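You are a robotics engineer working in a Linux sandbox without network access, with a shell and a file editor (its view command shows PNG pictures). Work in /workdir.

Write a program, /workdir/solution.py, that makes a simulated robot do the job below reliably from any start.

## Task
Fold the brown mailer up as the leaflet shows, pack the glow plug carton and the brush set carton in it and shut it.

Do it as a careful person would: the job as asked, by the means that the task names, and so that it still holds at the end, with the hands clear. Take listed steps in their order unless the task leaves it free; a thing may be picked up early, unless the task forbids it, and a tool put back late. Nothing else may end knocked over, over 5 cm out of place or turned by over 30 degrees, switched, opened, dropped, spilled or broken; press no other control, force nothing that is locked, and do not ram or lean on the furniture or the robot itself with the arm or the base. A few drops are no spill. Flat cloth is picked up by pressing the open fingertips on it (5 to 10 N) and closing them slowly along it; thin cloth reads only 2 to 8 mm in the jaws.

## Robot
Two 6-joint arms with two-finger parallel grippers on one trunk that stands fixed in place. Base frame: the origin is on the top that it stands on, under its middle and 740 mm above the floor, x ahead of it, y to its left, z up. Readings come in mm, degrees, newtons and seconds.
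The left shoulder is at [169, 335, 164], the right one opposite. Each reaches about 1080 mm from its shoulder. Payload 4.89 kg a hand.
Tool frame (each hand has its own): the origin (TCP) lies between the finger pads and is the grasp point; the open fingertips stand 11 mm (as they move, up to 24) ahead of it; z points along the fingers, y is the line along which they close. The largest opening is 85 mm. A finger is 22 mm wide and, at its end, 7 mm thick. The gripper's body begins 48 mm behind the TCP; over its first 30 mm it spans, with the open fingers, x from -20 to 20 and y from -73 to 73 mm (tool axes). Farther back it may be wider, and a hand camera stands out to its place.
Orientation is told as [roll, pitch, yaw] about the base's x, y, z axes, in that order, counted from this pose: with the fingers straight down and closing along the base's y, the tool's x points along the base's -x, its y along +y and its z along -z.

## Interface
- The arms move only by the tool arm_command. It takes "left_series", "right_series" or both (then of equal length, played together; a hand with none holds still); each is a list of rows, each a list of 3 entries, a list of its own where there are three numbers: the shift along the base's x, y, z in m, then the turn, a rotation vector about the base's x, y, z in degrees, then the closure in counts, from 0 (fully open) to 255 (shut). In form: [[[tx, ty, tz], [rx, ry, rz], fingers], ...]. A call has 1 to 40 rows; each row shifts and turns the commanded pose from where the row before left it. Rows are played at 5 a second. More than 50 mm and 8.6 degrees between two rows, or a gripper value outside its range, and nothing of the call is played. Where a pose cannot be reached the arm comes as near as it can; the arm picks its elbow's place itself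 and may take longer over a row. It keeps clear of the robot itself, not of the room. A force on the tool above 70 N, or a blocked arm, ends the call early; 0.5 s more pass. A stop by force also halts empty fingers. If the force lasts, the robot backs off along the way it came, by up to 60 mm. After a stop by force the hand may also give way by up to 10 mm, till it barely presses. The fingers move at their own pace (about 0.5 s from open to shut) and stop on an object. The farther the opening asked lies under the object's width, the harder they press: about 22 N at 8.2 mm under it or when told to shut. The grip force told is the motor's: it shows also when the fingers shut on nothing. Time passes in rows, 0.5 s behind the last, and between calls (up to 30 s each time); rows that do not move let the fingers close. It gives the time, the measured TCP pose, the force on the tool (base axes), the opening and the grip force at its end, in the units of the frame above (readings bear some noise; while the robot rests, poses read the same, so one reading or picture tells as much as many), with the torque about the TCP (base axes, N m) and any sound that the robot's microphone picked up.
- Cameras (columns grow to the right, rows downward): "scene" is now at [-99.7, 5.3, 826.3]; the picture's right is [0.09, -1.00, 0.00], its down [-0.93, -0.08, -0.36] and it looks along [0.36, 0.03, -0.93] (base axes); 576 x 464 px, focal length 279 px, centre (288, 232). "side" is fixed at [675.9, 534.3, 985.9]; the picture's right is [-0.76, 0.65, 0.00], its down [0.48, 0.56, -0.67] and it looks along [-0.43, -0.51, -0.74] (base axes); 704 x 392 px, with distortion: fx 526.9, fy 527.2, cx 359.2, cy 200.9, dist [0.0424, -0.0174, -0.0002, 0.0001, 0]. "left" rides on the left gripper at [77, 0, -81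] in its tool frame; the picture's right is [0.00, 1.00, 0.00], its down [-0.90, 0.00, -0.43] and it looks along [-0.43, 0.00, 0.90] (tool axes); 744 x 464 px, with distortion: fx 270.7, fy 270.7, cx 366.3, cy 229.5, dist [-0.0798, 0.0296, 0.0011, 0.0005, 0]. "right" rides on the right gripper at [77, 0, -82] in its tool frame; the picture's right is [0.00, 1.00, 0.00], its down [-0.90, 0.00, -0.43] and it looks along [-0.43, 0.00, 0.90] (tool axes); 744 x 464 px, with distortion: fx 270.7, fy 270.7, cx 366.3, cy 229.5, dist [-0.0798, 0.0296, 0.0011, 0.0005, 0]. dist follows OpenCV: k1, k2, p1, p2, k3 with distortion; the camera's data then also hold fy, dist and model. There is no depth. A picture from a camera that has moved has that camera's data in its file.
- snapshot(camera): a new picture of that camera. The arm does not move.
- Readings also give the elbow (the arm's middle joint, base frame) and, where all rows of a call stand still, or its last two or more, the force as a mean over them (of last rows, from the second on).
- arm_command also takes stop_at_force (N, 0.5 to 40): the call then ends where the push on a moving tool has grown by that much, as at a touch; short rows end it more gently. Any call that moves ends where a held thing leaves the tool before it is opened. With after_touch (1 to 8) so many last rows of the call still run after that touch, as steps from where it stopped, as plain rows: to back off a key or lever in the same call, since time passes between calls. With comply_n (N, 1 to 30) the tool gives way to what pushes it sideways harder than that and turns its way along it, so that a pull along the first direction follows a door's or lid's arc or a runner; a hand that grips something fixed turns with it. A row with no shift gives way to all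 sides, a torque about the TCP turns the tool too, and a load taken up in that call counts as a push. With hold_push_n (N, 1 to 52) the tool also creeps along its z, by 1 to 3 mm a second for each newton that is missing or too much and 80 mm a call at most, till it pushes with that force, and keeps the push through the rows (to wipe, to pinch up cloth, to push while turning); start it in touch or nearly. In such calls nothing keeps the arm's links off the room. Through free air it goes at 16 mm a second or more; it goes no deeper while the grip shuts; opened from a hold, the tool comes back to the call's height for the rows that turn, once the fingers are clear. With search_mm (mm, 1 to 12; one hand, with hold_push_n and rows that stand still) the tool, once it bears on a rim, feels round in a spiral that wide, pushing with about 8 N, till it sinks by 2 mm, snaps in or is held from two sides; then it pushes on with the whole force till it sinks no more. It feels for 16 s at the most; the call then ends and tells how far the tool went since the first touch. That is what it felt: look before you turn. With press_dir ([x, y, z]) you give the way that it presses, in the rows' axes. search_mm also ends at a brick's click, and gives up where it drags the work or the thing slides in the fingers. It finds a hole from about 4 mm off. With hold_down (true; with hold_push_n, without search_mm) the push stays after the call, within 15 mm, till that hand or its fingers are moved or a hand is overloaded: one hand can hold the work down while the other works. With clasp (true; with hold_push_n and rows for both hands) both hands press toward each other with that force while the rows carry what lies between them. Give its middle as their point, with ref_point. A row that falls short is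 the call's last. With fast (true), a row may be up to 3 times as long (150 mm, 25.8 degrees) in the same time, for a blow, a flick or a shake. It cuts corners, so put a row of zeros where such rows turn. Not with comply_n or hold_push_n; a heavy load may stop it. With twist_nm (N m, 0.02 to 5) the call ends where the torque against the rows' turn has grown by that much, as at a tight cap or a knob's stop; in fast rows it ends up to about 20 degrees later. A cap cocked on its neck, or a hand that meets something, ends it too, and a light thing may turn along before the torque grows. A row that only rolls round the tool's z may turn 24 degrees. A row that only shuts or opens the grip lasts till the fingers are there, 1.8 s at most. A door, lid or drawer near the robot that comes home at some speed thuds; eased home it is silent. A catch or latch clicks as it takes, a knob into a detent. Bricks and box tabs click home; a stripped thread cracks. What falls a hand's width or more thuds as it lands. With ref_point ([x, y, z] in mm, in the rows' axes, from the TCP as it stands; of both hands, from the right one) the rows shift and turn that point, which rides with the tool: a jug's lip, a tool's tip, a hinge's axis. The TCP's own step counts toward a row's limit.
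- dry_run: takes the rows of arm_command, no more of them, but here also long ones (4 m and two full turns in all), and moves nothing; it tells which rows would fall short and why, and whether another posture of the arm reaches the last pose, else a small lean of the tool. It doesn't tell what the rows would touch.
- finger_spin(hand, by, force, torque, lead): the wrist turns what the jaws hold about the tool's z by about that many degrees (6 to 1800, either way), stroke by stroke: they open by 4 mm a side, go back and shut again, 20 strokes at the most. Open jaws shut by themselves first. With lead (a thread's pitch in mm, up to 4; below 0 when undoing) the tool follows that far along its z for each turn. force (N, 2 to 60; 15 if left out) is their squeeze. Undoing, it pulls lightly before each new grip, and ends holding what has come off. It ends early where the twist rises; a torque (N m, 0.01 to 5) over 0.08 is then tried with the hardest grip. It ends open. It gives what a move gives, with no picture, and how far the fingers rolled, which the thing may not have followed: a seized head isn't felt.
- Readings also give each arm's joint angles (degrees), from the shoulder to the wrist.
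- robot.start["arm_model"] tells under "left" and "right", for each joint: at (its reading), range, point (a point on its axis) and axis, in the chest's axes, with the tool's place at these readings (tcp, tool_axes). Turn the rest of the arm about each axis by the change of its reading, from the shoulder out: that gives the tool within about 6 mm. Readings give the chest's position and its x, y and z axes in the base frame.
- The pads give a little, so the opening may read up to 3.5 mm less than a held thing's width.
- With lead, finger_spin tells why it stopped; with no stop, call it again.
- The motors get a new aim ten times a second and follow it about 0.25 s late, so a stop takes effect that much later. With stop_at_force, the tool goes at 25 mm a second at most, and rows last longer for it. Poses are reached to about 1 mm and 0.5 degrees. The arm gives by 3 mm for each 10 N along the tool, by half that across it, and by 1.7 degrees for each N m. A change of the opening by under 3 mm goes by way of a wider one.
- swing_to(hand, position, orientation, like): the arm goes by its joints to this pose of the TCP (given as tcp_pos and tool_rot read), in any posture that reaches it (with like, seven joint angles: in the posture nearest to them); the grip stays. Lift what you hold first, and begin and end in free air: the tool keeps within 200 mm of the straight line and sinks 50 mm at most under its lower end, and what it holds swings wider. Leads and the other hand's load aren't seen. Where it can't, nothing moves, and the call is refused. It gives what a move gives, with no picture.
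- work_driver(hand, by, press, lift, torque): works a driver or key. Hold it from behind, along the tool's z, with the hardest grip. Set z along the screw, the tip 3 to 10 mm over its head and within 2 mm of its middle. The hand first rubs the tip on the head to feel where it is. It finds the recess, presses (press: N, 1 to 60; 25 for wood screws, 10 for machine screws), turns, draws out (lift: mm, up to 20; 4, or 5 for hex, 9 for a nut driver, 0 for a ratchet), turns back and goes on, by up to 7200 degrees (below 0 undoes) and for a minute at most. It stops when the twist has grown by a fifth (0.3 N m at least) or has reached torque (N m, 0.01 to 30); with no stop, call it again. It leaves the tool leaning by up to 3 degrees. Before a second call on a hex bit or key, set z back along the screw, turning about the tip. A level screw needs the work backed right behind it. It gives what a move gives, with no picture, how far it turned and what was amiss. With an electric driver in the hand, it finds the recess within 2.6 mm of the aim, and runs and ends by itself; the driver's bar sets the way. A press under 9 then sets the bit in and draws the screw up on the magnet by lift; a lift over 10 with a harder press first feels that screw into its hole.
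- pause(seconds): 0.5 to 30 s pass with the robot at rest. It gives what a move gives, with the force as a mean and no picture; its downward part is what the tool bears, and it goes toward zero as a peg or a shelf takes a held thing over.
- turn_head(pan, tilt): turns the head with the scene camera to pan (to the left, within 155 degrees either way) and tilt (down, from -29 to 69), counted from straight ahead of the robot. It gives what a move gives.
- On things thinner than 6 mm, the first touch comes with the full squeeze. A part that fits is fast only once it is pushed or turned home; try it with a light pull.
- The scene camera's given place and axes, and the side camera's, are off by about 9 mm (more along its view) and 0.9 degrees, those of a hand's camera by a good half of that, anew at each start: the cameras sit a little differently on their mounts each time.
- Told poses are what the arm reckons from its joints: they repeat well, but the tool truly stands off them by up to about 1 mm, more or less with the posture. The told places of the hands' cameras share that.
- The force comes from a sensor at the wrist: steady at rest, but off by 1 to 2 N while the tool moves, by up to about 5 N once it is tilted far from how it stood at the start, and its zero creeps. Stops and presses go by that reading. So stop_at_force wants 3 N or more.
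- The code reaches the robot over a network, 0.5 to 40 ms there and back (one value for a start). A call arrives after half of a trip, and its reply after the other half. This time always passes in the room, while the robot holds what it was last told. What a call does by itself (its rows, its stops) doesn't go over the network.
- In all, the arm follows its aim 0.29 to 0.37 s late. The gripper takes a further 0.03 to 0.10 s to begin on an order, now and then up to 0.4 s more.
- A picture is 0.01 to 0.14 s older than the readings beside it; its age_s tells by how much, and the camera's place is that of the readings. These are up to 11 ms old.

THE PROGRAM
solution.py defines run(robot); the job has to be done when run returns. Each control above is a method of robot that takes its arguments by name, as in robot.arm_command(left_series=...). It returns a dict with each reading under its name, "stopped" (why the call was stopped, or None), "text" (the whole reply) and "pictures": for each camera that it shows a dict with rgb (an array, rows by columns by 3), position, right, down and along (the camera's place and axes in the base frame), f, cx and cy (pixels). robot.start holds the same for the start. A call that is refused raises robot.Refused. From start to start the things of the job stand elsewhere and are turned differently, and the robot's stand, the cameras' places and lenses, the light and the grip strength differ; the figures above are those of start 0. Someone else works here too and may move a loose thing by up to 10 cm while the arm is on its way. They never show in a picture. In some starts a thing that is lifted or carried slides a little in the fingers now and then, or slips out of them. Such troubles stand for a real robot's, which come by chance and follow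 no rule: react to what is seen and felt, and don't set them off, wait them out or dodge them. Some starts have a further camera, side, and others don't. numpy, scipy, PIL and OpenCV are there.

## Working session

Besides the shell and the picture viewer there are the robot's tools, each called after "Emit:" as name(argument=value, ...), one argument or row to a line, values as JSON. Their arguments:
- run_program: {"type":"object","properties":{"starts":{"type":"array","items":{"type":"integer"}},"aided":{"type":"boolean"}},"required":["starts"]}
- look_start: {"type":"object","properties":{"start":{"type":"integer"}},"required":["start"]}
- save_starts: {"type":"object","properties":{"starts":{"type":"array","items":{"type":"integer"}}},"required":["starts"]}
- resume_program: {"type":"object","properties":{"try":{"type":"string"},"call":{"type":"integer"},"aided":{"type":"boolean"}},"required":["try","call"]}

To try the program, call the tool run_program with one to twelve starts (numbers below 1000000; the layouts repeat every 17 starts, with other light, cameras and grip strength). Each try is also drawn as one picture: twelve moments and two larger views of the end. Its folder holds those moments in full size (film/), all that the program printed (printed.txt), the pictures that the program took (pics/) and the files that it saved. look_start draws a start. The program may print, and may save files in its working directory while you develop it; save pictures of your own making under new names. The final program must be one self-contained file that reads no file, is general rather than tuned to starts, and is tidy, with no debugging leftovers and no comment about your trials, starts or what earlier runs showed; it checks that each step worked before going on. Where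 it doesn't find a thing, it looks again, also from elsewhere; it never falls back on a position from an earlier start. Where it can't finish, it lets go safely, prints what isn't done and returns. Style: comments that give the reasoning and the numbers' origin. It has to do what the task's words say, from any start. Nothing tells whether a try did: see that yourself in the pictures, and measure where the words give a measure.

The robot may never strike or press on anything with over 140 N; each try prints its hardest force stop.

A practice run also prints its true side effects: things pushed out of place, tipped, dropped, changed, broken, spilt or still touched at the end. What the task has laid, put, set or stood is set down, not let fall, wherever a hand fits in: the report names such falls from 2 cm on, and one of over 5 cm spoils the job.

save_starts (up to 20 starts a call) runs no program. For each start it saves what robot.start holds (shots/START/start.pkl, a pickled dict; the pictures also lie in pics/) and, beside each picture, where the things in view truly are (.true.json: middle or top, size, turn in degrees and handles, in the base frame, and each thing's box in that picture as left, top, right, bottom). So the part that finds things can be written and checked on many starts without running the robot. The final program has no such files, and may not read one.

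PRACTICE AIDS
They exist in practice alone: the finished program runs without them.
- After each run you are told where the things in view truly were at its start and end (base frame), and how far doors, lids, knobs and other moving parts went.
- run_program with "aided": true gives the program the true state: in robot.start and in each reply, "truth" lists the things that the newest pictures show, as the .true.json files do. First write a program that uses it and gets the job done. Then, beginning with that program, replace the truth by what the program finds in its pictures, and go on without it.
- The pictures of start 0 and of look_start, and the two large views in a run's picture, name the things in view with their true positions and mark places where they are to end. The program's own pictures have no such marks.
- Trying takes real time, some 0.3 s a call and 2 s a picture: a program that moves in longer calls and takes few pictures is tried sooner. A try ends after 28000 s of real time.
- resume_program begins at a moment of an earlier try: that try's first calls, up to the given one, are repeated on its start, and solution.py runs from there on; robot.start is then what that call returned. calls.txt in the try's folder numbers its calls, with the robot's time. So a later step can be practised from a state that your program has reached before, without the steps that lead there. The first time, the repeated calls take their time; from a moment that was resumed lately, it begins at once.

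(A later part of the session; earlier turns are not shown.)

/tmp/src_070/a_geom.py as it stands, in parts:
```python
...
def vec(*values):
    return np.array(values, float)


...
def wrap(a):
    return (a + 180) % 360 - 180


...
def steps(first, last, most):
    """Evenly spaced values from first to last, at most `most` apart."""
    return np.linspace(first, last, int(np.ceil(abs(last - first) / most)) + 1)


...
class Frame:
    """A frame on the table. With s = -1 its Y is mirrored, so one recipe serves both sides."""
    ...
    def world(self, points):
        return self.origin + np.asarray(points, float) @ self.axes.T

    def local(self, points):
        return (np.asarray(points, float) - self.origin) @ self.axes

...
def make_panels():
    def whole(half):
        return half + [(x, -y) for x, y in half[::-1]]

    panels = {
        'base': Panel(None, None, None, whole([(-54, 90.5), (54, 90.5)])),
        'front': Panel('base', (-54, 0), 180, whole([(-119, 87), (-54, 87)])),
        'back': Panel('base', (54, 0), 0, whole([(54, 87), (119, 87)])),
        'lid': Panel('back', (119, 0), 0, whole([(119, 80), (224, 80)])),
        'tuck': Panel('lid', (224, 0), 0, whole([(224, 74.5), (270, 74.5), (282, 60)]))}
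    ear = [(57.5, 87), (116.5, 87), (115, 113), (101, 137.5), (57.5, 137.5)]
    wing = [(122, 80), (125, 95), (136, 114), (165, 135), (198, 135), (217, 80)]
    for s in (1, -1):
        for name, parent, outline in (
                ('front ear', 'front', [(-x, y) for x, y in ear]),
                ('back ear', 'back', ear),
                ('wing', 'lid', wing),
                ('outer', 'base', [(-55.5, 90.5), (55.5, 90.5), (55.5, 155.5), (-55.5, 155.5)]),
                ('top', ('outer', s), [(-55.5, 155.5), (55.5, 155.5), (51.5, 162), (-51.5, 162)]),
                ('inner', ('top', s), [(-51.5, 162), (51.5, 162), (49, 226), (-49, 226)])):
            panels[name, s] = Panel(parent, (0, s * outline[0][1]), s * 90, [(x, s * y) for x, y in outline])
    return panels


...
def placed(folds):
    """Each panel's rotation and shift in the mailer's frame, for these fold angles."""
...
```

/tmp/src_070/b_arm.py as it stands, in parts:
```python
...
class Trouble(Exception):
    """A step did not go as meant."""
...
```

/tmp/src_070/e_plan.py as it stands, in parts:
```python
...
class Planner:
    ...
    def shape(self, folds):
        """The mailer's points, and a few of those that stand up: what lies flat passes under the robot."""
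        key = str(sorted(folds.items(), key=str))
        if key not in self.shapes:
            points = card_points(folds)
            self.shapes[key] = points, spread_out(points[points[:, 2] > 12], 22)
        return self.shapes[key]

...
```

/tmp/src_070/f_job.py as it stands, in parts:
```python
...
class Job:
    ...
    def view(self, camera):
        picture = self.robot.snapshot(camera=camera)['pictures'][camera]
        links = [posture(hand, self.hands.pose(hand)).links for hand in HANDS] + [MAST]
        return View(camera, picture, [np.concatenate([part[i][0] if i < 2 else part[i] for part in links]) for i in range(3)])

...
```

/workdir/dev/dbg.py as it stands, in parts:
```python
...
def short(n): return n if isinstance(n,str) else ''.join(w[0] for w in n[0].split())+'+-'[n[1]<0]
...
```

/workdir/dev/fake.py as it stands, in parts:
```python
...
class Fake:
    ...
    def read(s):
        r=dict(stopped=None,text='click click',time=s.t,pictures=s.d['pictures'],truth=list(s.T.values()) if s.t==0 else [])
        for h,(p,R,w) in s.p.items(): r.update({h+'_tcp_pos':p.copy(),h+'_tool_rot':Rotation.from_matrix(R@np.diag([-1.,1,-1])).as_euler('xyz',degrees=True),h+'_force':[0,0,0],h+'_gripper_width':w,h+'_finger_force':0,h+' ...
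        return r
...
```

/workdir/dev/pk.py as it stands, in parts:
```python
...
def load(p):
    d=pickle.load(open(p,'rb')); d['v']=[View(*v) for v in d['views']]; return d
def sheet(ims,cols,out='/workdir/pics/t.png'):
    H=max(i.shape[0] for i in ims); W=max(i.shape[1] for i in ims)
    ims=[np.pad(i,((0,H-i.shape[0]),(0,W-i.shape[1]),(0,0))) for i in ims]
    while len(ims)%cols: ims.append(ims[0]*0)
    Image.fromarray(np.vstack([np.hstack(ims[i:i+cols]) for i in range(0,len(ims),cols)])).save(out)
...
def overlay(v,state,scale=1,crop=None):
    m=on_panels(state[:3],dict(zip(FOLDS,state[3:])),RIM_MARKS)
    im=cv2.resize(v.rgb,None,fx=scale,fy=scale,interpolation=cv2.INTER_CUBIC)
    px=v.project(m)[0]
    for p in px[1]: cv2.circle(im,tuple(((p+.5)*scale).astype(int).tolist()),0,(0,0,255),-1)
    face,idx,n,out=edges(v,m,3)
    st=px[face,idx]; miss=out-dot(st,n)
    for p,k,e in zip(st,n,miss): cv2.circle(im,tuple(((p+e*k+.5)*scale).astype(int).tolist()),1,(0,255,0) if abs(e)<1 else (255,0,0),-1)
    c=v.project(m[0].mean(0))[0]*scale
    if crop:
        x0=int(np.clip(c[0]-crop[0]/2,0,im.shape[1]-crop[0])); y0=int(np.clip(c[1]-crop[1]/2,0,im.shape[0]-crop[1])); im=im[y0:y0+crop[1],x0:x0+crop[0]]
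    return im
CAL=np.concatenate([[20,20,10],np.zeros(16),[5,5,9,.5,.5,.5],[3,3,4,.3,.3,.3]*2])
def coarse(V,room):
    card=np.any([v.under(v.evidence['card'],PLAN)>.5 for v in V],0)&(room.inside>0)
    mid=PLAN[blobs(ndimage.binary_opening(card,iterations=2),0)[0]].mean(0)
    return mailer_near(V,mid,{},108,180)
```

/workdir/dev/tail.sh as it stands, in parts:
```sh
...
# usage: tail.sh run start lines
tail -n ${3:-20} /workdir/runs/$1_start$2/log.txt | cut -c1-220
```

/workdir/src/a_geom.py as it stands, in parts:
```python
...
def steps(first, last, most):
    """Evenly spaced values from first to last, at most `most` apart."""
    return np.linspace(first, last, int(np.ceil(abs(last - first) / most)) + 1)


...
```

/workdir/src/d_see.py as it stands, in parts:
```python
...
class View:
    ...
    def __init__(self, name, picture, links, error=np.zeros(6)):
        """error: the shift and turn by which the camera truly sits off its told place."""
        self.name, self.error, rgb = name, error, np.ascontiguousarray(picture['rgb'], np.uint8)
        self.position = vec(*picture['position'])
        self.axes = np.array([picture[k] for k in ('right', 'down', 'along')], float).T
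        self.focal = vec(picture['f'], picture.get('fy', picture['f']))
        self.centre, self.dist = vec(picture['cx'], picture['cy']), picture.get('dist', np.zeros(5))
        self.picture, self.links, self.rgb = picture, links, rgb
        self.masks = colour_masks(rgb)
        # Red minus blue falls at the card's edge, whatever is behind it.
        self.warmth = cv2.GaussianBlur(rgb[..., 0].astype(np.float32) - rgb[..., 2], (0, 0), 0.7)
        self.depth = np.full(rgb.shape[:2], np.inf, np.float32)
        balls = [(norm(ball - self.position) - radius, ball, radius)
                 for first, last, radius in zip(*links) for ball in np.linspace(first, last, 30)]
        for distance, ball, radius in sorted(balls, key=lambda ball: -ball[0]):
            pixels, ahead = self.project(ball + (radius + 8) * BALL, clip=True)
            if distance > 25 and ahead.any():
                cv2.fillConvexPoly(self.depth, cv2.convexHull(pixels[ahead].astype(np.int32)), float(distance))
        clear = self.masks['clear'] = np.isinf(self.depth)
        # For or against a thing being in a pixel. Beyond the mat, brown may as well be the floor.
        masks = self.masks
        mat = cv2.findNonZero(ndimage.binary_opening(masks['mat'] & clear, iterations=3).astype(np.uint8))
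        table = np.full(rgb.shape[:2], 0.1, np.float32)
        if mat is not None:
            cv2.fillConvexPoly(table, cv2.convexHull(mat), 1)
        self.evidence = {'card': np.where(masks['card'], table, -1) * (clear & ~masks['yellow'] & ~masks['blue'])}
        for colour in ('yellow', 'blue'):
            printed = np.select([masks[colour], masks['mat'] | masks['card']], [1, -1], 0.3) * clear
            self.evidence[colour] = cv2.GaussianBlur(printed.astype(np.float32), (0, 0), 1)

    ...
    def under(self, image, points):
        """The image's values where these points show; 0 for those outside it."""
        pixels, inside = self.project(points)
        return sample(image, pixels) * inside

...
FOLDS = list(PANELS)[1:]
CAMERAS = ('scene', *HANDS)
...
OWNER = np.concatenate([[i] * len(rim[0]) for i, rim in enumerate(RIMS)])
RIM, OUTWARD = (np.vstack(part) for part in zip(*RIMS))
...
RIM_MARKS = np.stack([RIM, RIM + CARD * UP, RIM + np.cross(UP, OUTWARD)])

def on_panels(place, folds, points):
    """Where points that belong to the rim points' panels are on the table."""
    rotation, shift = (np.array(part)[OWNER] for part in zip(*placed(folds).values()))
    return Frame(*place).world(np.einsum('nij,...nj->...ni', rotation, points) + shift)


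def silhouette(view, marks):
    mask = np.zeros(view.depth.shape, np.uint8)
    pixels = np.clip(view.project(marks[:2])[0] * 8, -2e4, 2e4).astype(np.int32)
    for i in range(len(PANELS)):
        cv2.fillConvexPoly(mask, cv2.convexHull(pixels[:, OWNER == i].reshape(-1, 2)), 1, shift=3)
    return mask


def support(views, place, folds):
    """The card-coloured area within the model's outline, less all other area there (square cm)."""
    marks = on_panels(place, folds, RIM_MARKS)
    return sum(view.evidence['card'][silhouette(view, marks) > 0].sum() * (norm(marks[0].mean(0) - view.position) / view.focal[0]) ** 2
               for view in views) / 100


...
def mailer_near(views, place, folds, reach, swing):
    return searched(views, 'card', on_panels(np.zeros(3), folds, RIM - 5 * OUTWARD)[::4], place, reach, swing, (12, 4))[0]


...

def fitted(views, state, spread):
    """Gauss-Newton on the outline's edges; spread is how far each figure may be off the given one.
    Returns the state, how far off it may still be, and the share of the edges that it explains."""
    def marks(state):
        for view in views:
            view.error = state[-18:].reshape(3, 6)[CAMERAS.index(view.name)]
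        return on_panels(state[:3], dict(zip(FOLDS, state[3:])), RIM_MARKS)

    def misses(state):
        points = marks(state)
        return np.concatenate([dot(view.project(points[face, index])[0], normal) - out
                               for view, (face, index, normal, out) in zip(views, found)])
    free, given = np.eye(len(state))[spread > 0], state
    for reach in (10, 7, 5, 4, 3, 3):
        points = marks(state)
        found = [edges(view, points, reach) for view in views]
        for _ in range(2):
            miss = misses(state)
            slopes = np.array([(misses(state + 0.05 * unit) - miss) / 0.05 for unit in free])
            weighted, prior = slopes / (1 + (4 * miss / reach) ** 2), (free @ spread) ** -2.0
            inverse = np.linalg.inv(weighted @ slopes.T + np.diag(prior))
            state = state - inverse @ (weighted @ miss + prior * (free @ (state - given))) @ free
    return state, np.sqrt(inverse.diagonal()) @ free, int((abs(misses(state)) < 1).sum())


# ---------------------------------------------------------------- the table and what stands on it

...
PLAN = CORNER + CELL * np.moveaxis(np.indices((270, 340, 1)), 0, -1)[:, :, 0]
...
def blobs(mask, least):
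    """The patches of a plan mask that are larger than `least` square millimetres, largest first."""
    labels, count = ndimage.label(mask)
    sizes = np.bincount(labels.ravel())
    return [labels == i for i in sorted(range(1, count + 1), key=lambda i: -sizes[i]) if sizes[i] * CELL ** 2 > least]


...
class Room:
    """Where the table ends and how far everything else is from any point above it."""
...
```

View /workdir/pics/t.png

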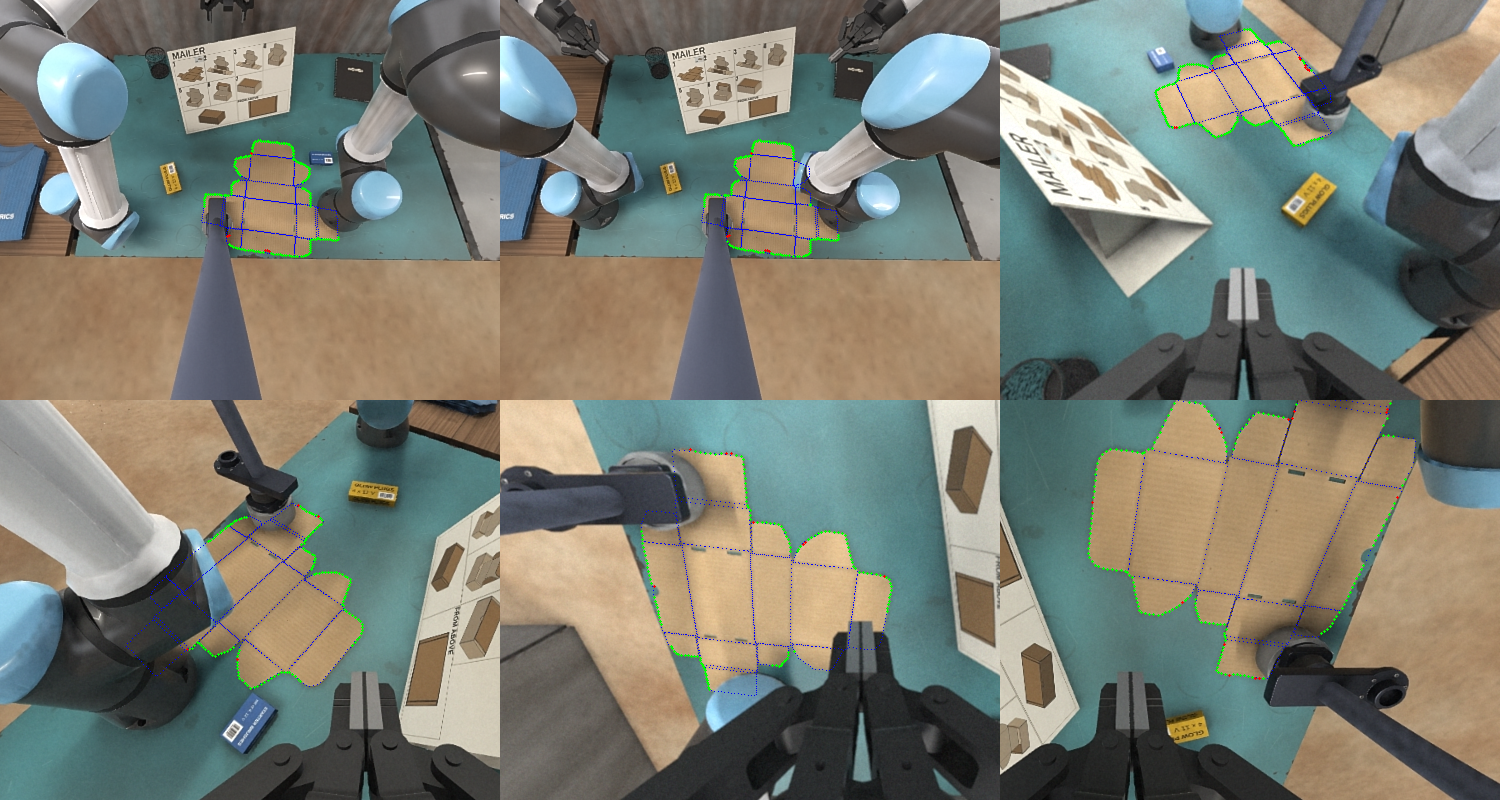

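```bash
cd /workdir; python3 - <<'EOF'
s=open('src/a_geom.py').read()
s=s.replace("(125, 95), (136, 114), (165, 135)","(125, 95), (134, 109), (146, 121.5), (165, 135)").replace("(49, 226), (-49, 226)","(48.5, 225.5), (-48.5, 225.5)")
open('src/a_geom.py','w').write(s)
s=open('src/d_see.py').read()
s=s.replace("table = np.full(rgb.shape[:2], 0.1, np.float32)","table = np.zeros(rgb.shape[:2], np.float32)")
s=s.replace("place, reach, swing, (12, 4))[0]","place, reach, swing, (max(8, reach / 10), 4))[0]")
s=s.replace('''    Returns the state, how far off it may still be, and the share of the edges that it explains."""''','''    Returns the state and the number of edge points that it explains."""''')
s=s.replace("return state, np.sqrt(inverse.diagonal()) @ free, int((abs(misses(state)) < 1).sum())","return state, int((abs(misses(state)) < 1).sum())")
a=s.index('# ---------------------------------------------------------------- the table and')
s=s[:a]+'''def refolded(views, place, folds):
    """Try each crease at other angles. It takes a clear gain to leave the angle that is expected."""
    for name in FOLDS * 2:
        angles = np.array([folds[name], *range(-30, 131, 10)])
        scores = np.array([support(views, place, {**folds, name: a}) for a in angles])
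        folds = {**folds, name: angles[np.argmax(scores - 6 * (angles != angles[0]) - abs(angles - angles[0]) / 10)]}
    return folds


def mailer_in(views, place, folds, errors):
    """The mailer's place and folds, starting from the expected ones; None if no outline fits.
    Somebody may have moved it by 100 mm, so the second search is that much wider."""
    for reach, swing in ((16, 6), (130, 45)):
        near = mailer_near(views, place, folds, reach, swing)
        state = np.concatenate([near, list(refolded(views, near, folds).values()), errors])
        state, edge_count = fitted(views, state, np.concatenate([(10, 10, 5), np.full(len(FOLDS), 6), np.zeros(18)]))
        found = state[:3], dict(zip(FOLDS, state[3:].round()))
        marks = on_panels(*found, RIM_MARKS)
        covered = np.concatenate([view.evidence['card'][silhouette(view, marks) > 0] for view in views])
        mailer_in.stats = edge_count, (covered < 0).sum() / max(1, (covered > 0).sum())
        if edge_count > 60 and (covered < 0).sum() < 0.06 * (covered > 0).sum():
            return found


'''+s[a:]
open('src/d_see.py','w').write(s)
s=open('dev/pk.py').read()
s=s.replace("[5,5,9,.5,.5,.5],[3,3,4,.3,.3,.3]","[5,5,12,.5,.5,.5],[3,3,8,.3,.3,.3]").replace("{},108,180","{},170,180")
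open('dev/pk.py','w').write(s)
EOF
cat > /tmp/a.py <<'EOF'
exec(open('/workdir/dev/pk.py').read())
for run in sys.argv[1:]:
    files=sorted(glob.glob('/workdir/runs/'+run+'/look*.pkl'))
    d=load(files[0]); V=d['v']; st,n=fitted(V,np.concatenate([coarse(V[:4],Room(V[:4])),np.zeros(34)]),CAL); err=st[-18:]
    folds=dict.fromkeys(FOLDS,0)
    for fn in files[2:]:
        d=load(fn); V=d['v']
        for v in V: v.error=err.reshape(3,6)[CAMERAS.index(v.name)]
        bf,bp=d['belief']; t=time.time()
        r=mailer_in(V,bp,{**folds,**bf},err)
        if r is None: print(fn[-22:],'LOST',mailer_in.stats); continue
        p,folds=r; e=Frame(*d['place']).local(vec(*p[:2],0))
        print(fn[-22:-4],e[:2],round(wrap(p[2]-d['place'][2]),1),mailer_in.stats[0],f'{mailer_in.stats[1]:.3f}',' '.join(f"{short(k)}={v:.0f}/{d['folds'].get(k,np.nan):.0f}" for k,v in folds.items() if abs(v)>6 or abs(d['folds'].get(k,0))>6),f'{time.time()-t:.1f}')
EOF
python3 /tmp/a.py 070_start4 070_start14 > /tmp/o1 & python3 /tmp/a.py 070_start12 070_start0 >/tmp/o2; wait; cat /tmp/o1 /tmp/o2
```

```text
070_start4/look057 [ 0.2 -0.3] 0.3 553 0.040  2.3
070_start4/look077 [0.2 0.3] 0.3 543 0.042 front=39/39 2.3
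070_start4/look096 [-0.2 -0.2] 0.6 556 0.052 front=88/88 fe+=-20/-21 fe-=-3/-21 2.2
070_start4/look107 [ 0.2 -0.5] 0.5 558 0.047 front=87/88 fe+=-20/-21 fe-=7/-21 2.3
070_start4/look127 [ 0.3 -0.1] 0.6 559 0.046 front=87/88 tuck=41/40 fe+=-20/-20 fe-=6/-20 2.5
070_start4/look155 [ 0.1 -0.6] 0.1 390 0.037 front=86/86 back=87/86 tuck=10/16 fe+=-20/-20 be+=-12/-30 fe-=11/-20 be-=-12/-12 2.3
070_start4/look166.pkl LOST (433, np.float64(0.06804026529306804))
70_start14/look058.pkl LOST (118, np.float64(0.06508863267499947))
70_start14/look066.pkl LOST (148, np.float64(0.09831865492393915))
70_start14/look086.pkl LOST (144, np.float64(0.09557886747445177))
70_start14/look097 [ 3.4 -3.2] -0.2 196 0.050 front=-10/nan back=-16/-0 lid=19/1 tuck=33/39 fe+=-11/nan o+=-17/-0 be-=-19/0 o-=-31/0 2.5
70_start14/look117 [ 7.7 11.9] -0.3 119 0.059 front=18/nan back=-19/0 lid=18/0 tuck=42/39 fe+=-20/nan o+=-21/0 t+=-7/0 i+=-7/0 fe-=-10/0 be-=-14/0 w-=-17/0 o-=-28/0 t-=9/0 2.2
70_start14/look136 [-0.8  6.3] -0.0 209 0.055 front=100/152 tuck=35/39 fe+=-14/-23 o+=-28/0 t+=-44/0 i+=-13/0 fe-=-13/-23 be-=-12/0 w-=-25/0 o-=-17/0 t-=15/0 2.4
70_start14/look164.pkl LOST (175, np.float64(0.07025969846260491))
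70_start12/look058 [1.3 0.8] -0.1 563 0.038  2.3
70_start12/look078 [1.1 0.1] -0.0 565 0.037 tuck=42/-0 2.5
70_start12/look101 [1.5 0.3] 0.1 584 0.037 tuck=42/-0 2.3
70_start12/look126 [0.4 0.1] 0.2 575 0.037 tuck=42/-0 2.3
70_start12/look149 [1.3 0.4] 0.2 577 0.035 tuck=42/-0 2.4
70_start12/look166 [0.8 0.7] 0.3 589 0.035 tuck=42/-0 2.3
70_start12/look191 [ 0.6 -0.3] 0.4 574 0.036 tuck=42/-0 2.7
70_start12/look214 [1.  0.2] -0.5 581 0.035 tuck=42/-0 2.4
70_start12/look239 [1.1 0.7] -0.4 596 0.035 tuck=42/-0 2.5
070_start0/look061 [1.  0.6] -0.8 501 0.032  2.0
070_start0/look072 [1.2 0.6] -0.7 344 0.036  1.9
070_start0/look091 [1.  0.5] -0.8 512 0.033  2.1
070_start0/look112 [ 1.1 -0.1] -0.7 511 0.032 front=38/38 2.4
070_start0/look132 [ 0.5 -0.2] -0.0 577 0.038 front=89/89 fe+=-24/-24 fe-=-23/-24 2.7
070_start0/look143 [ 2.4 -0.7] -0.5 415 0.053 front=88/89 fe+=-25/-24 fe-=-23/-24 2.1
070_start0/look169 [ 1.7 -1.1] -0.8 396 0.050 front=88/88 tuck=19/nan fe+=-24/-24 t+=7/-0 fe-=-23/-24 w-=8/0 2.6
070_start0/look186 [ 1.8 -0.6] -0.8 408 0.048 front=88/88 tuck=18/nan fe+=-25/-24 t+=8/-0 fe-=-24/-24 w-=9/0 2.1
070_start0/look203 [ 1.3 -1. ] 0.2 411 0.050 front=88/88 tuck=13/nan fe+=-25/-24 t+=8/-0 fe-=-23/-24 2.4
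070_start0/look214 [-0.3  0.7] -0.4 540 0.043 front=87/88 tuck=16/1 fe+=-24/-24 fe-=-24/-24 1.8
070_start0/look229 [-0.2  1.3] -0.2 552 0.043 front=87/88 fe+=-24/-24 fe-=-24/-24 2.0
070_start0/look239 [-0.6  0.9] -0.3 546 0.044 front=87/88 fe+=-24/-24 fe-=-24/-24 1.8
070_start0/look249 [-0.1  1.4] -0.2 545 0.044 front=87/88 fe+=-24/-24 fe-=-24/-24 2.0
```

```bash
cd /workdir; python3 - <<'EOF'
s=open('src/d_see.py').read()
s=s.replace("""        self.evidence = {'card': np.where(masks['card'], table, -1) * (clear & ~masks['yellow'] & ~masks['blue'])}
""","""        other = ~ndimage.binary_dilation(masks['card'] | masks['yellow'] | masks['blue'], iterations=2)
        self.evidence = {'card': (masks['card'] * table - other) * clear}
""")
a=s.index("        near = mailer_near(views, place, folds, reach, swing)"); b=s.index("        marks = on_panels(*found")
s=s[:a]+'''        found = mailer_near(views, place, folds, reach, swing), folds
        for _ in range(2):
            state, edge_count = fitted(views, np.concatenate([found[0], list(found[1].values()), errors]), spread)
            found = state[:3], refolded(views, state[:3], dict(zip(FOLDS, state[3:].round())))
'''+s[b:]
s=s.replace("""    for reach, swing in ((16, 6), (130, 45)):""","""    spread = np.concatenate([(10, 10, 5), np.full(len(FOLDS), 4), np.zeros(18)])
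    for reach, swing in ((16, 6), (130, 45)):""").replace("FOLDS * 2:","FOLDS:").replace("< 0.06 *","< 0.025 *")
open('src/d_see.py','w').write(s)
EOF
sed -i 's/        if r is None: print(fn\[-22:\],.LOST.,mailer_in.stats); continue/        if r is None: print(fn[-22:],"LOST",mailer_in.stats); continue/' /tmp/a.py; cp /tmp/a.py dev/track.py
python3 /tmp/a.py 070_start4 070_start14 > /tmp/o1 & python3 /tmp/a.py 070_start0 >/tmp/o2; wait; cat /tmp/o1; tail -9 /tmp/o2
cat > /tmp/b.py <<'EOF'
exec(open('/workdir/dev/pk.py').read())
ims=[]
files=sorted(glob.glob('/workdir/runs/070_start14/look*.pkl'))
d=load(files[0]); V=d['v']; st,n=fitted(V,np.concatenate([coarse(V[:4],Room(V[:4])),np.zeros(34)]),CAL); err=st[-18:]
for fn in (files[3],files[7]):
    d=load(fn); V=d['v']
    for v in V: v.error=err.reshape(3,6)[CAMERAS.index(v.name)]
    st=np.concatenate([d['place'],[{**d['folds'],**d['belief'][0]}.get(k,0) for k in FOLDS],err]); print(d['place'],d['belief'])
    ims+=[overlay(v,st,1.4,(500,400)) for v in V]
sheet(ims,3)
EOF
python3 /tmp/b.py
```

```text
070_start4/look057 [ 0.2 -0.3] 0.3 554 0.004  2.0
070_start4/look077 [0.2 0.3] 0.3 542 0.003 front=39/39 1.8
070_start4/look096 [-0.2 -0.2] 0.6 558 0.007 front=88/88 fe+=-20/-21 fe-=-2/-21 2.1
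070_start4/look107 [ 0.2 -0.5] 0.5 557 0.006 front=87/88 fe+=-20/-21 fe-=9/-21 1.8
070_start4/look127 [ 0.3 -0.1] 0.6 551 0.007 front=87/88 tuck=41/40 fe+=-20/-20 fe-=7/-20 1.8
070_start4/look155 [ 0.  -0.6] 0.1 375 0.003 front=86/86 back=87/86 tuck=12/16 fe+=-20/-20 be+=-12/-30 fe-=11/-20 be-=-12/-12 1.7
070_start4/look166 [-0.1 -0.2] 0.5 427 0.010 front=86/86 back=86/84 tuck=15/16 fe+=-20/-20 be+=-13/-12 fe-=11/-20 be-=-13/-12 1.8
70_start14/look058.pkl LOST (237, np.float64(0.03873495435818725))
70_start14/look066.pkl LOST (239, np.float64(0.060169872727753815))
70_start14/look086.pkl LOST (225, np.float64(0.058250099880143826))
70_start14/look097.pkl LOST (336, np.float64(0.02645699575075215))
70_start14/look117.pkl LOST (299, np.float64(0.035677216464500935))
70_start14/look136.pkl LOST (332, np.float64(0.03131139066000345))
70_start14/look164.pkl LOST (239, np.float64(0.037960875572685626))
070_start0/look132 [ 0.5 -0.2] -0.0 576 0.002 front=89/89 fe+=-24/-24 fe-=-23/-24 1.8
070_start0/look143 [ 2.4 -0.6] -0.5 417 0.012 front=88/89 fe+=-25/-24 o+=-20/0 fe-=-23/-24 1.7
070_start0/look169 [ 1.7 -1.1] -0.8 401 0.011 front=88/88 tuck=20/nan fe+=-24/-24 o+=-20/0 fe-=-23/-24 1.8
070_start0/look186 [ 1.7 -0.5] -0.8 403 0.011 front=88/88 tuck=20/nan fe+=-25/-24 t+=7/-0 fe-=-23/-24 1.7
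070_start0/look203 [ 1.3 -1. ] 0.2 409 0.010 front=88/88 tuck=17/nan fe+=-25/-24 fe-=-23/-24 1.8
070_start0/look214 [-0.3  0.7] -0.4 536 0.011 front=87/88 back=-10/-0 tuck=17/1 fe+=-24/-24 fe-=-24/-24 1.8
070_start0/look229 [-0.2  1.3] -0.2 555 0.010 front=87/88 back=-10/-0 fe+=-24/-24 fe-=-24/-24 1.7
070_start0/look239 [-0.5  0.9] -0.3 545 0.011 front=87/88 back=-10/0 fe+=-24/-24 fe-=-24/-24 1.8
070_start0/look249 [-0.1  1.4] -0.2 546 0.011 front=87/88 back=-10/0 fe+=-24/-24 fe-=-24/-24 1.7
[  68. -114.   -7.] ({'front': 0, 'back': 0, 'lid': 0, 'tuck': 0}, array([ 119., -154.,  -13.]))
[209.  84.  40.] ({'front': 88, 'back': 0, 'lid': 0, 'tuck': 39}, array([207.,  84.,  40.]))
```

View /workdir/pics/t.png

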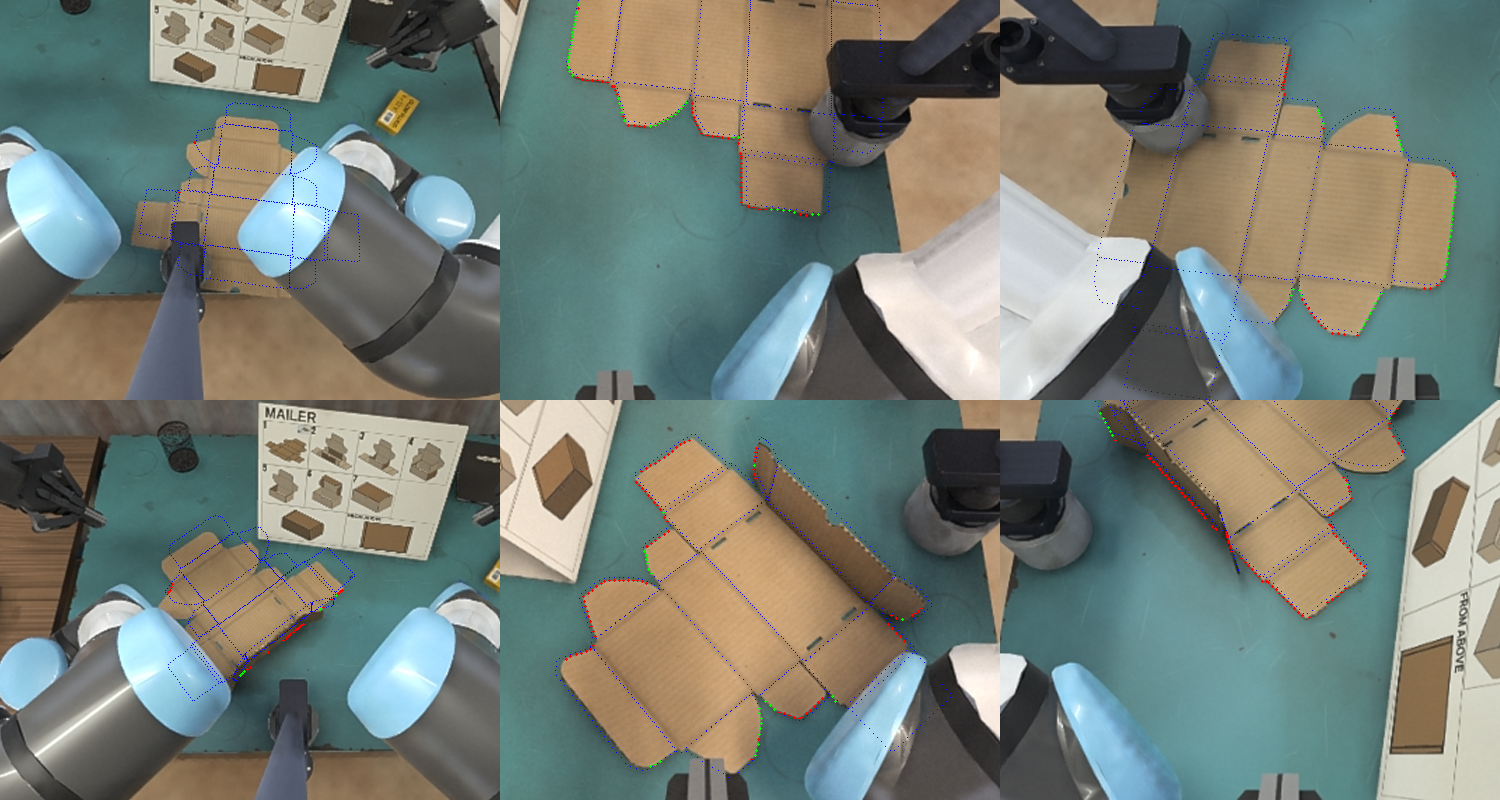

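```bash
cd /workdir; python3 - <<'EOF'
s=open('src/d_see.py').read()
s=s.replace('''def fitted(views, state, spread):
    """Gauss-Newton on the outline's edges; spread is how far each figure may be off the given one.''','''def fitted(views, state, given, spread):
    """Gauss-Newton on the outline's edges; spread is how far each figure may be off the given one.''')
s=s.replace("    free, given = np.eye(len(state))[spread > 0], state\n","    free = np.eye(len(state))[spread > 0]\n")
s=s.replace("""    marks = on_panels(place, folds, RIM_MARKS)
    return sum(view""","""    marks = on_panels(place, folds, RIM_MARKS)
    if marks[0, :, 2].min() < -8:
        return -np.inf
    return sum(view""")
s=s.replace("""            state, edge_count = fitted(views, np.concatenate([found[0], list(found[1].values()), errors]), spread)
""","""            state = np.concatenate([found[0], list(found[1].values()), errors])
            state, edge_count = fitted(views, state, state, spread)
""")
s=s.replace('''def refolded(''','''def blank_in(views, table):
    """Roughly where the flat blank lies; a part of it may be under an arm."""
    card = np.any([view.under(view.evidence['card'], PLAN) > 0 for view in views], 0) & table
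    patches = blobs(ndimage.binary_opening(card, iterations=2), 8000)
    if not patches:
        raise Trouble('the mailer was not found')
    return mailer_near(views, PLAN[patches[0]].mean(0), {}, 170, 180)


def calibrated(views, place):
    """The flat blank's place and the cameras' errors, whose spreads are those that the robot's data name.
    Each camera starts from the shift that it shows on its own."""
    flat, errors = np.zeros(len(FOLDS)), []
    for name in CAMERAS:
        own = [view for view in views if view.name == name][-1:]
        errors += [(place - mailer_near(own, place, {}, 48, 0)) @ own[0].axes, np.zeros(3)]
    spread = np.concatenate([(30, 30, 10), flat, (5, 5, 12, 0.5, 0.5, 0.5), (3, 3, 8, 0.3, 0.3, 0.3) * 2])
    state, given = np.concatenate([place, flat, *errors]), np.concatenate([place, flat, np.zeros(18)])
    for _ in range(2):
        state, edge_count = fitted(views, state, given, spread)
    if edge_count < 500:
        raise Trouble("the blank's outline was not found")
    calibrated.n = edge_count
    return state[:3], state[-18:]


def refolded(''')
s=s.replace("errors += [(place - mailer_near(own, place, {}, 48, 0)) @ own[0].axes, np.zeros(3)]","errors += [(place - mailer_near(own, place, {}, 48, 4)) * (1, 1, 0) @ own[0].axes, np.zeros(3)]")
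s=s.replace("    return np.linspace(first, last, int","    return np.linspace(first, last, int")
open('src/d_see.py','w').write(s)
s=open('dev/track.py').read()
s=s.replace("st,n=fitted(V,np.concatenate([coarse(V[:4],Room(V[:4])),np.zeros(34)]),CAL); err=st[-18:]","p,err=calibrated(V,blank_in(V[:4],Room(V[:4]).inside>0)); print(calibrated.n,err)")
open('dev/track.py','w').write(s)
EOF
cat > /tmp/a.py <<'EOF'
exec(open('/workdir/dev/pk.py').read())
for run in sorted(glob.glob('/workdir/runs/071_start*'))+sorted(glob.glob('/workdir/runs/070_start[14]*')):
    d=load(sorted(glob.glob(run+'/look*.pkl'))[0]); V=d['v']; t=time.time()
    room=Room(V[:4]); p,err=calibrated(V,blank_in(V[:4],room.inside>0))
    F=Frame(*d['place']); e=F.local(vec(*p[:2],0))
    print(run[-11:],e[:2],round(wrap(p[2]-d['place'][2]),1),calibrated.n,err[:6])
EOF
python3 /tmp/a.py > /tmp/o1 & python3 dev/track.py 070_start14 070_start0 >/tmp/o2; wait; cat /tmp/o1; cat /tmp/o2
```

```text
/071_start0 [1.4 0.8] -0.7 1112 [-2.8  0.8 16.7  0.3  0.1 -0.6]
/071_start1 [-0.   1.6] 1.0 1241 [ 3.1  1.7 14.3 -0.4  0.1  0.3]
071_start10 [ 1.2 -0.2] -0.1 1220 [-1.1  1.6  7.6 -0.1 -0.5 -0.7]
071_start11 [-0.4  0.4] 0.6 1127 [ 0.8  1.6  3.1  0.4 -0.2 -0.7]
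071_start13 [ 0.5 -1.3] 0.0 1246 [ 2.3  6.2 -5.6  0.1  0.2 -0. ]Traceback (most recent call last):
  File "/workdir/dev/track.py", line 4, in <module>
    d=load(files[0]); V=d['v']; p,err=calibrated(V,blank_in(V[:4],Room(V[:4]).inside>0)); print(calibrated.n,err)
                                      ~~~~~~~~~~^^^^^^^^^^^^^^^^^^^^^^^^^^^^^^^^^^^^^^^^
  File "/workdir/src/d_see.py", line 213, in calibrated
    raise Trouble("the blank's outline was not found")
dbg.Trouble: the blank's outline was not found
Traceback (most recent call last):
  File "/tmp/a.py", line 4, in <module>
    room=Room(V[:4]); p,err=calibrated(V,blank_in(V[:4],room.inside>0))
                            ~~~~~~~~~~^^^^^^^^^^^^^^^^^^^^^^^^^^^^^^^^^
  File "/workdir/src/d_see.py", line 213, in calibrated
    raise Trouble("the blank's outline was not found")
dbg.Trouble: the blank's outline was not found
```

```bash
cd /workdir; cat > /tmp/a.py <<'EOF'
exec(open('/workdir/dev/pk.py').read())
for run in ['071_start2','070_start14']:
    d=load(sorted(glob.glob('/workdir/runs/'+run+'/look*.pkl'))[0]); V=d['v']; t=time.time()
    room=Room(V[:4]); p=blank_in(V[:4],room.inside>0); print(d['place'],p)
    for v in V: print(v.name,mailer_near([v],p,{},48,4),mailer_near([v],d['place'],{},48,4))
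ims=[]
for v in V:
    e=v.evidence['card']; ims.append((np.stack([e<0,e>0,e==0],-1)*110+v.rgb//2).astype(np.uint8)[::2,::2])
sheet(ims,3)
EOF
python3 /tmp/a.py
```

```text
[ 120. -174.    6.] [ 171.  -104.8 -107.7]
scene [ 175.  -116.8 -105.7] [ 128. -174.    6.]
scene [ 175.  -112.8 -107.7] [ 128. -174.    6.]
left [ 175.   -96.8 -107.7] [ 128. -158.    6.]
right [ 167.  -108.8 -109.7] [ 120. -174.    6.]
left [ 171.  -104.8 -103.7] [ 116. -190.    6.]
right [ 183.  -100.8 -111.7] [ 128. -170.    6.]
[ 119. -154.  -13.] [ 208.2 -118.9 -120.4]
scene [ 168.2  -86.9 -124.4] [ 111. -134.  -11.]
scene [ 220.2 -102.9 -116.4] [ 107. -134.  -13.]
left [ 180.2 -122.9 -120.4] [ 123. -158.  -11.]
right [ 172.2 -138.9 -124.4] [ 115. -166.  -11.]
left [ 220.2 -158.9 -118.4] [ 119. -158.  -13.]
right [ 196.2 -130.9 -122.4] [ 123. -146.  -13.]
```

View /workdir/pics/t.png

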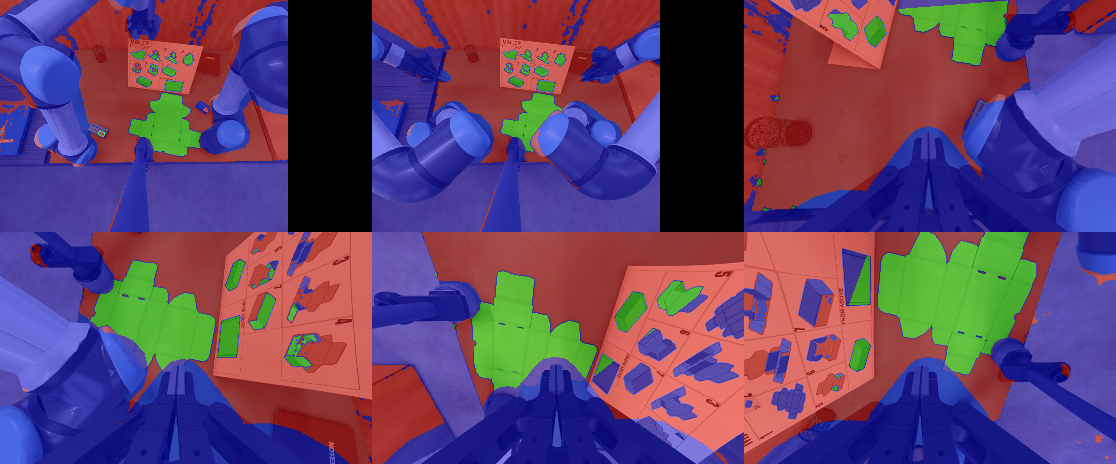

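```bash
cd /workdir; python3 - <<'EOF'
s=open('src/d_see.py').read()
a=s.index("def on_panels("); b=s.index("def silhouette(")
s=s[:a]+'''def rim_marks(place, folds):
    rotation, shift = (np.array(part)[OWNER] for part in zip(*placed(folds).values()))
    return Frame(*place).world(np.einsum('nij,...nj->...ni', rotation, RIM_MARKS) + shift)


def face_points(folds):
    """Points spread evenly over the card, in the mailer's frame."""
    grid = [(x, y) for x in steps(-112, 275, 18) for y in steps(-218, 218, 18)]
    return np.array([rotation @ vec(*point, CARD) + shift for name, (rotation, shift) in placed(folds).items() for point in grid
                     if cv2.pointPolygonTest(np.float32(PANELS[name].outline), point, False) > 0])


'''+s[b:]
s=s.replace("on_panels(np.zeros(3), folds, RIM - 5 * OUTWARD)[::4]","face_points(folds)")
s=s.replace("on_panels(place, folds, RIM_MARKS)","rim_marks(place, folds)").replace("on_panels(state[:3], dict(zip(FOLDS, state[3:])), RIM_MARKS)","rim_marks(state[:3], dict(zip(FOLDS, state[3:])))").replace("on_panels(*found, RIM_MARKS)","rim_marks(*found)")
open('src/d_see.py','w').write(s)
s=open('dev/pk.py').read()
s=s.replace("on_panels(state[:3],dict(zip(FOLDS,state[3:])),RIM_MARKS)","rim_marks(state[:3],dict(zip(FOLDS,state[3:])))")
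open('dev/pk.py','w').write(s)
EOF
grep -n on_panels src/*.py
cat > /tmp/a.py <<'EOF'
exec(open('/workdir/dev/pk.py').read())
for run in sorted(glob.glob('/workdir/runs/071_start*'))+sorted(glob.glob('/workdir/runs/070_start[14]*')):
    d=load(sorted(glob.glob(run+'/look*.pkl'))[0]); V=d['v']; t=time.time()
    room=Room(V[:4]); p,err=calibrated(V,blank_in(V[:4],room.inside>0))
    F=Frame(*d['place']); e=F.local(vec(*p[:2],0))
    print(run[-11:],e[:2],round(wrap(p[2]-d['place'][2]),1),calibrated.n,round(time.time()-t))
EOF
python3 /tmp/a.py > /tmp/o1 & python3 dev/track.py 070_start14 070_start0 >/tmp/o2; wait; cat /tmp/o1; cat /tmp/o2
```

```text
/071_start0 [1.4 0.8] -0.7 1114 4
/071_start1 [-0.   1.5] 1.0 1242 3
071_start10 [ 1.2 -0.2] -0.1 1220 4
071_start11 [-0.4  0.4] 0.5 1130 4
071_start13 [ 0.5 -1.3] 0.0 1249 4
/071_start2 [ 2.  -0.6] 0.4 1043 4
/071_start3 [ 0.6 -0.7] -0.1 966 4
/071_start5 [-0.9  0.7] -0.3 1182 4
/071_start6 [ 0.7 -1.2] -0.2 1227 4
/071_start7 [0.6 0.1] -0.2 923 4
/071_start8 [1.  0.6] 0.4 1189 5
/071_start9 [-0.9 -0.3] -0.0 1130 4
070_start12 [1.5 0.7] -0.0 1158 4
070_start14 [-0.8  0.2] 0.3 948 4
/070_start4 [ 0.3 -0.4] 0.2 1134 4
948 [ 6.4 -0.3 -2.6  0.7  1.   0.4 -2.3 -3.9 -3.3 -0.4  0.2  0.5  4.5 -2.   3.1  0.3 -0.1 -0. ]
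70_start14/look058 [-0.3 -0.2] 0.4 375 0.023  1.7
70_start14/look066.pkl LOST (360, np.float64(0.032117315983786435))
70_start14/look086.pkl LOST (354, np.float64(0.030670042546527106))
70_start14/look097 [-0.2  0.4] -0.7 498 0.008 tuck=42/39 1.8
70_start14/look117 [-0.7 -0.6] -0.8 493 0.006 front=41/nan tuck=42/39 1.8
70_start14/look136 [-0.2 -0.2] 0.0 530 0.011 front=88/152 tuck=42/39 fe+=-22/-23 fe-=-22/-23 1.7
70_start14/look164 [-0.9 -0.4] -0.4 454 0.018 front=88/87 back=85/86 tuck=14/14 fe+=-22/-23 be+=6/-11 fe-=-20/-23 be-=-10/-11 2.1
1019 [-2.9  0.8 17.   0.3  0.1 -0.5  1.5 -3.4  6.9 -0.1  0.1  0.9 -1.1 -3.9  5.6  0.3  0.5 -0.3]
070_start0/look061 [1.  0.6] -0.8 498 0.002  1.9
070_start0/look072 [1.1 0.6] -0.7 342 0.002  1.7
070_start0/look091 [1.1 0.5] -0.8 513 0.002  2.1
070_start0/look112 [ 1.1 -0.1] -0.7 513 0.002 front=38/38 2.0
070_start0/look132 [ 0.5 -0.2] -0.0 580 0.002 front=89/89 fe+=-24/-24 fe-=-23/-24 2.2
070_start0/look143 [ 2.4 -0.7] -0.5 415 0.012 front=88/89 fe+=-25/-24 fe-=-23/-24 1.8
070_start0/look169 [ 1.7 -1.1] -0.7 394 0.014 front=88/88 back=10/-0 lid=-20/0 tuck=21/nan fe+=-24/-24 fe-=-23/-24 1.9
070_start0/look186 [ 1.7 -0.5] -0.8 402 0.013 front=88/88 back=10/-0 lid=-20/0 tuck=21/nan fe+=-25/-24 fe-=-23/-24 1.9
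070_start0/look203 [ 1.3 -1. ] 0.2 405 0.011 front=88/88 lid=-9/0 tuck=19/nan fe+=-25/-24 fe-=-23/-24 2.0
070_start0/look214 [-0.3  0.7] -0.4 532 0.009 front=87/88 lid=-7/0 tuck=20/1 fe+=-24/-24 fe-=-24/-24 1.9
070_start0/look229 [-0.2  1.3] -0.2 557 0.007 front=87/88 fe+=-24/-24 fe-=-24/-24 2.0
070_start0/look239 [-0.5  0.9] -0.3 542 0.008 front=87/88 fe+=-24/-24 fe-=-24/-24 1.8
070_start0/look249 [-0.1  1.4] -0.2 540 0.007 front=87/88 fe+=-24/-24 fe-=-24/-24 2.0
```

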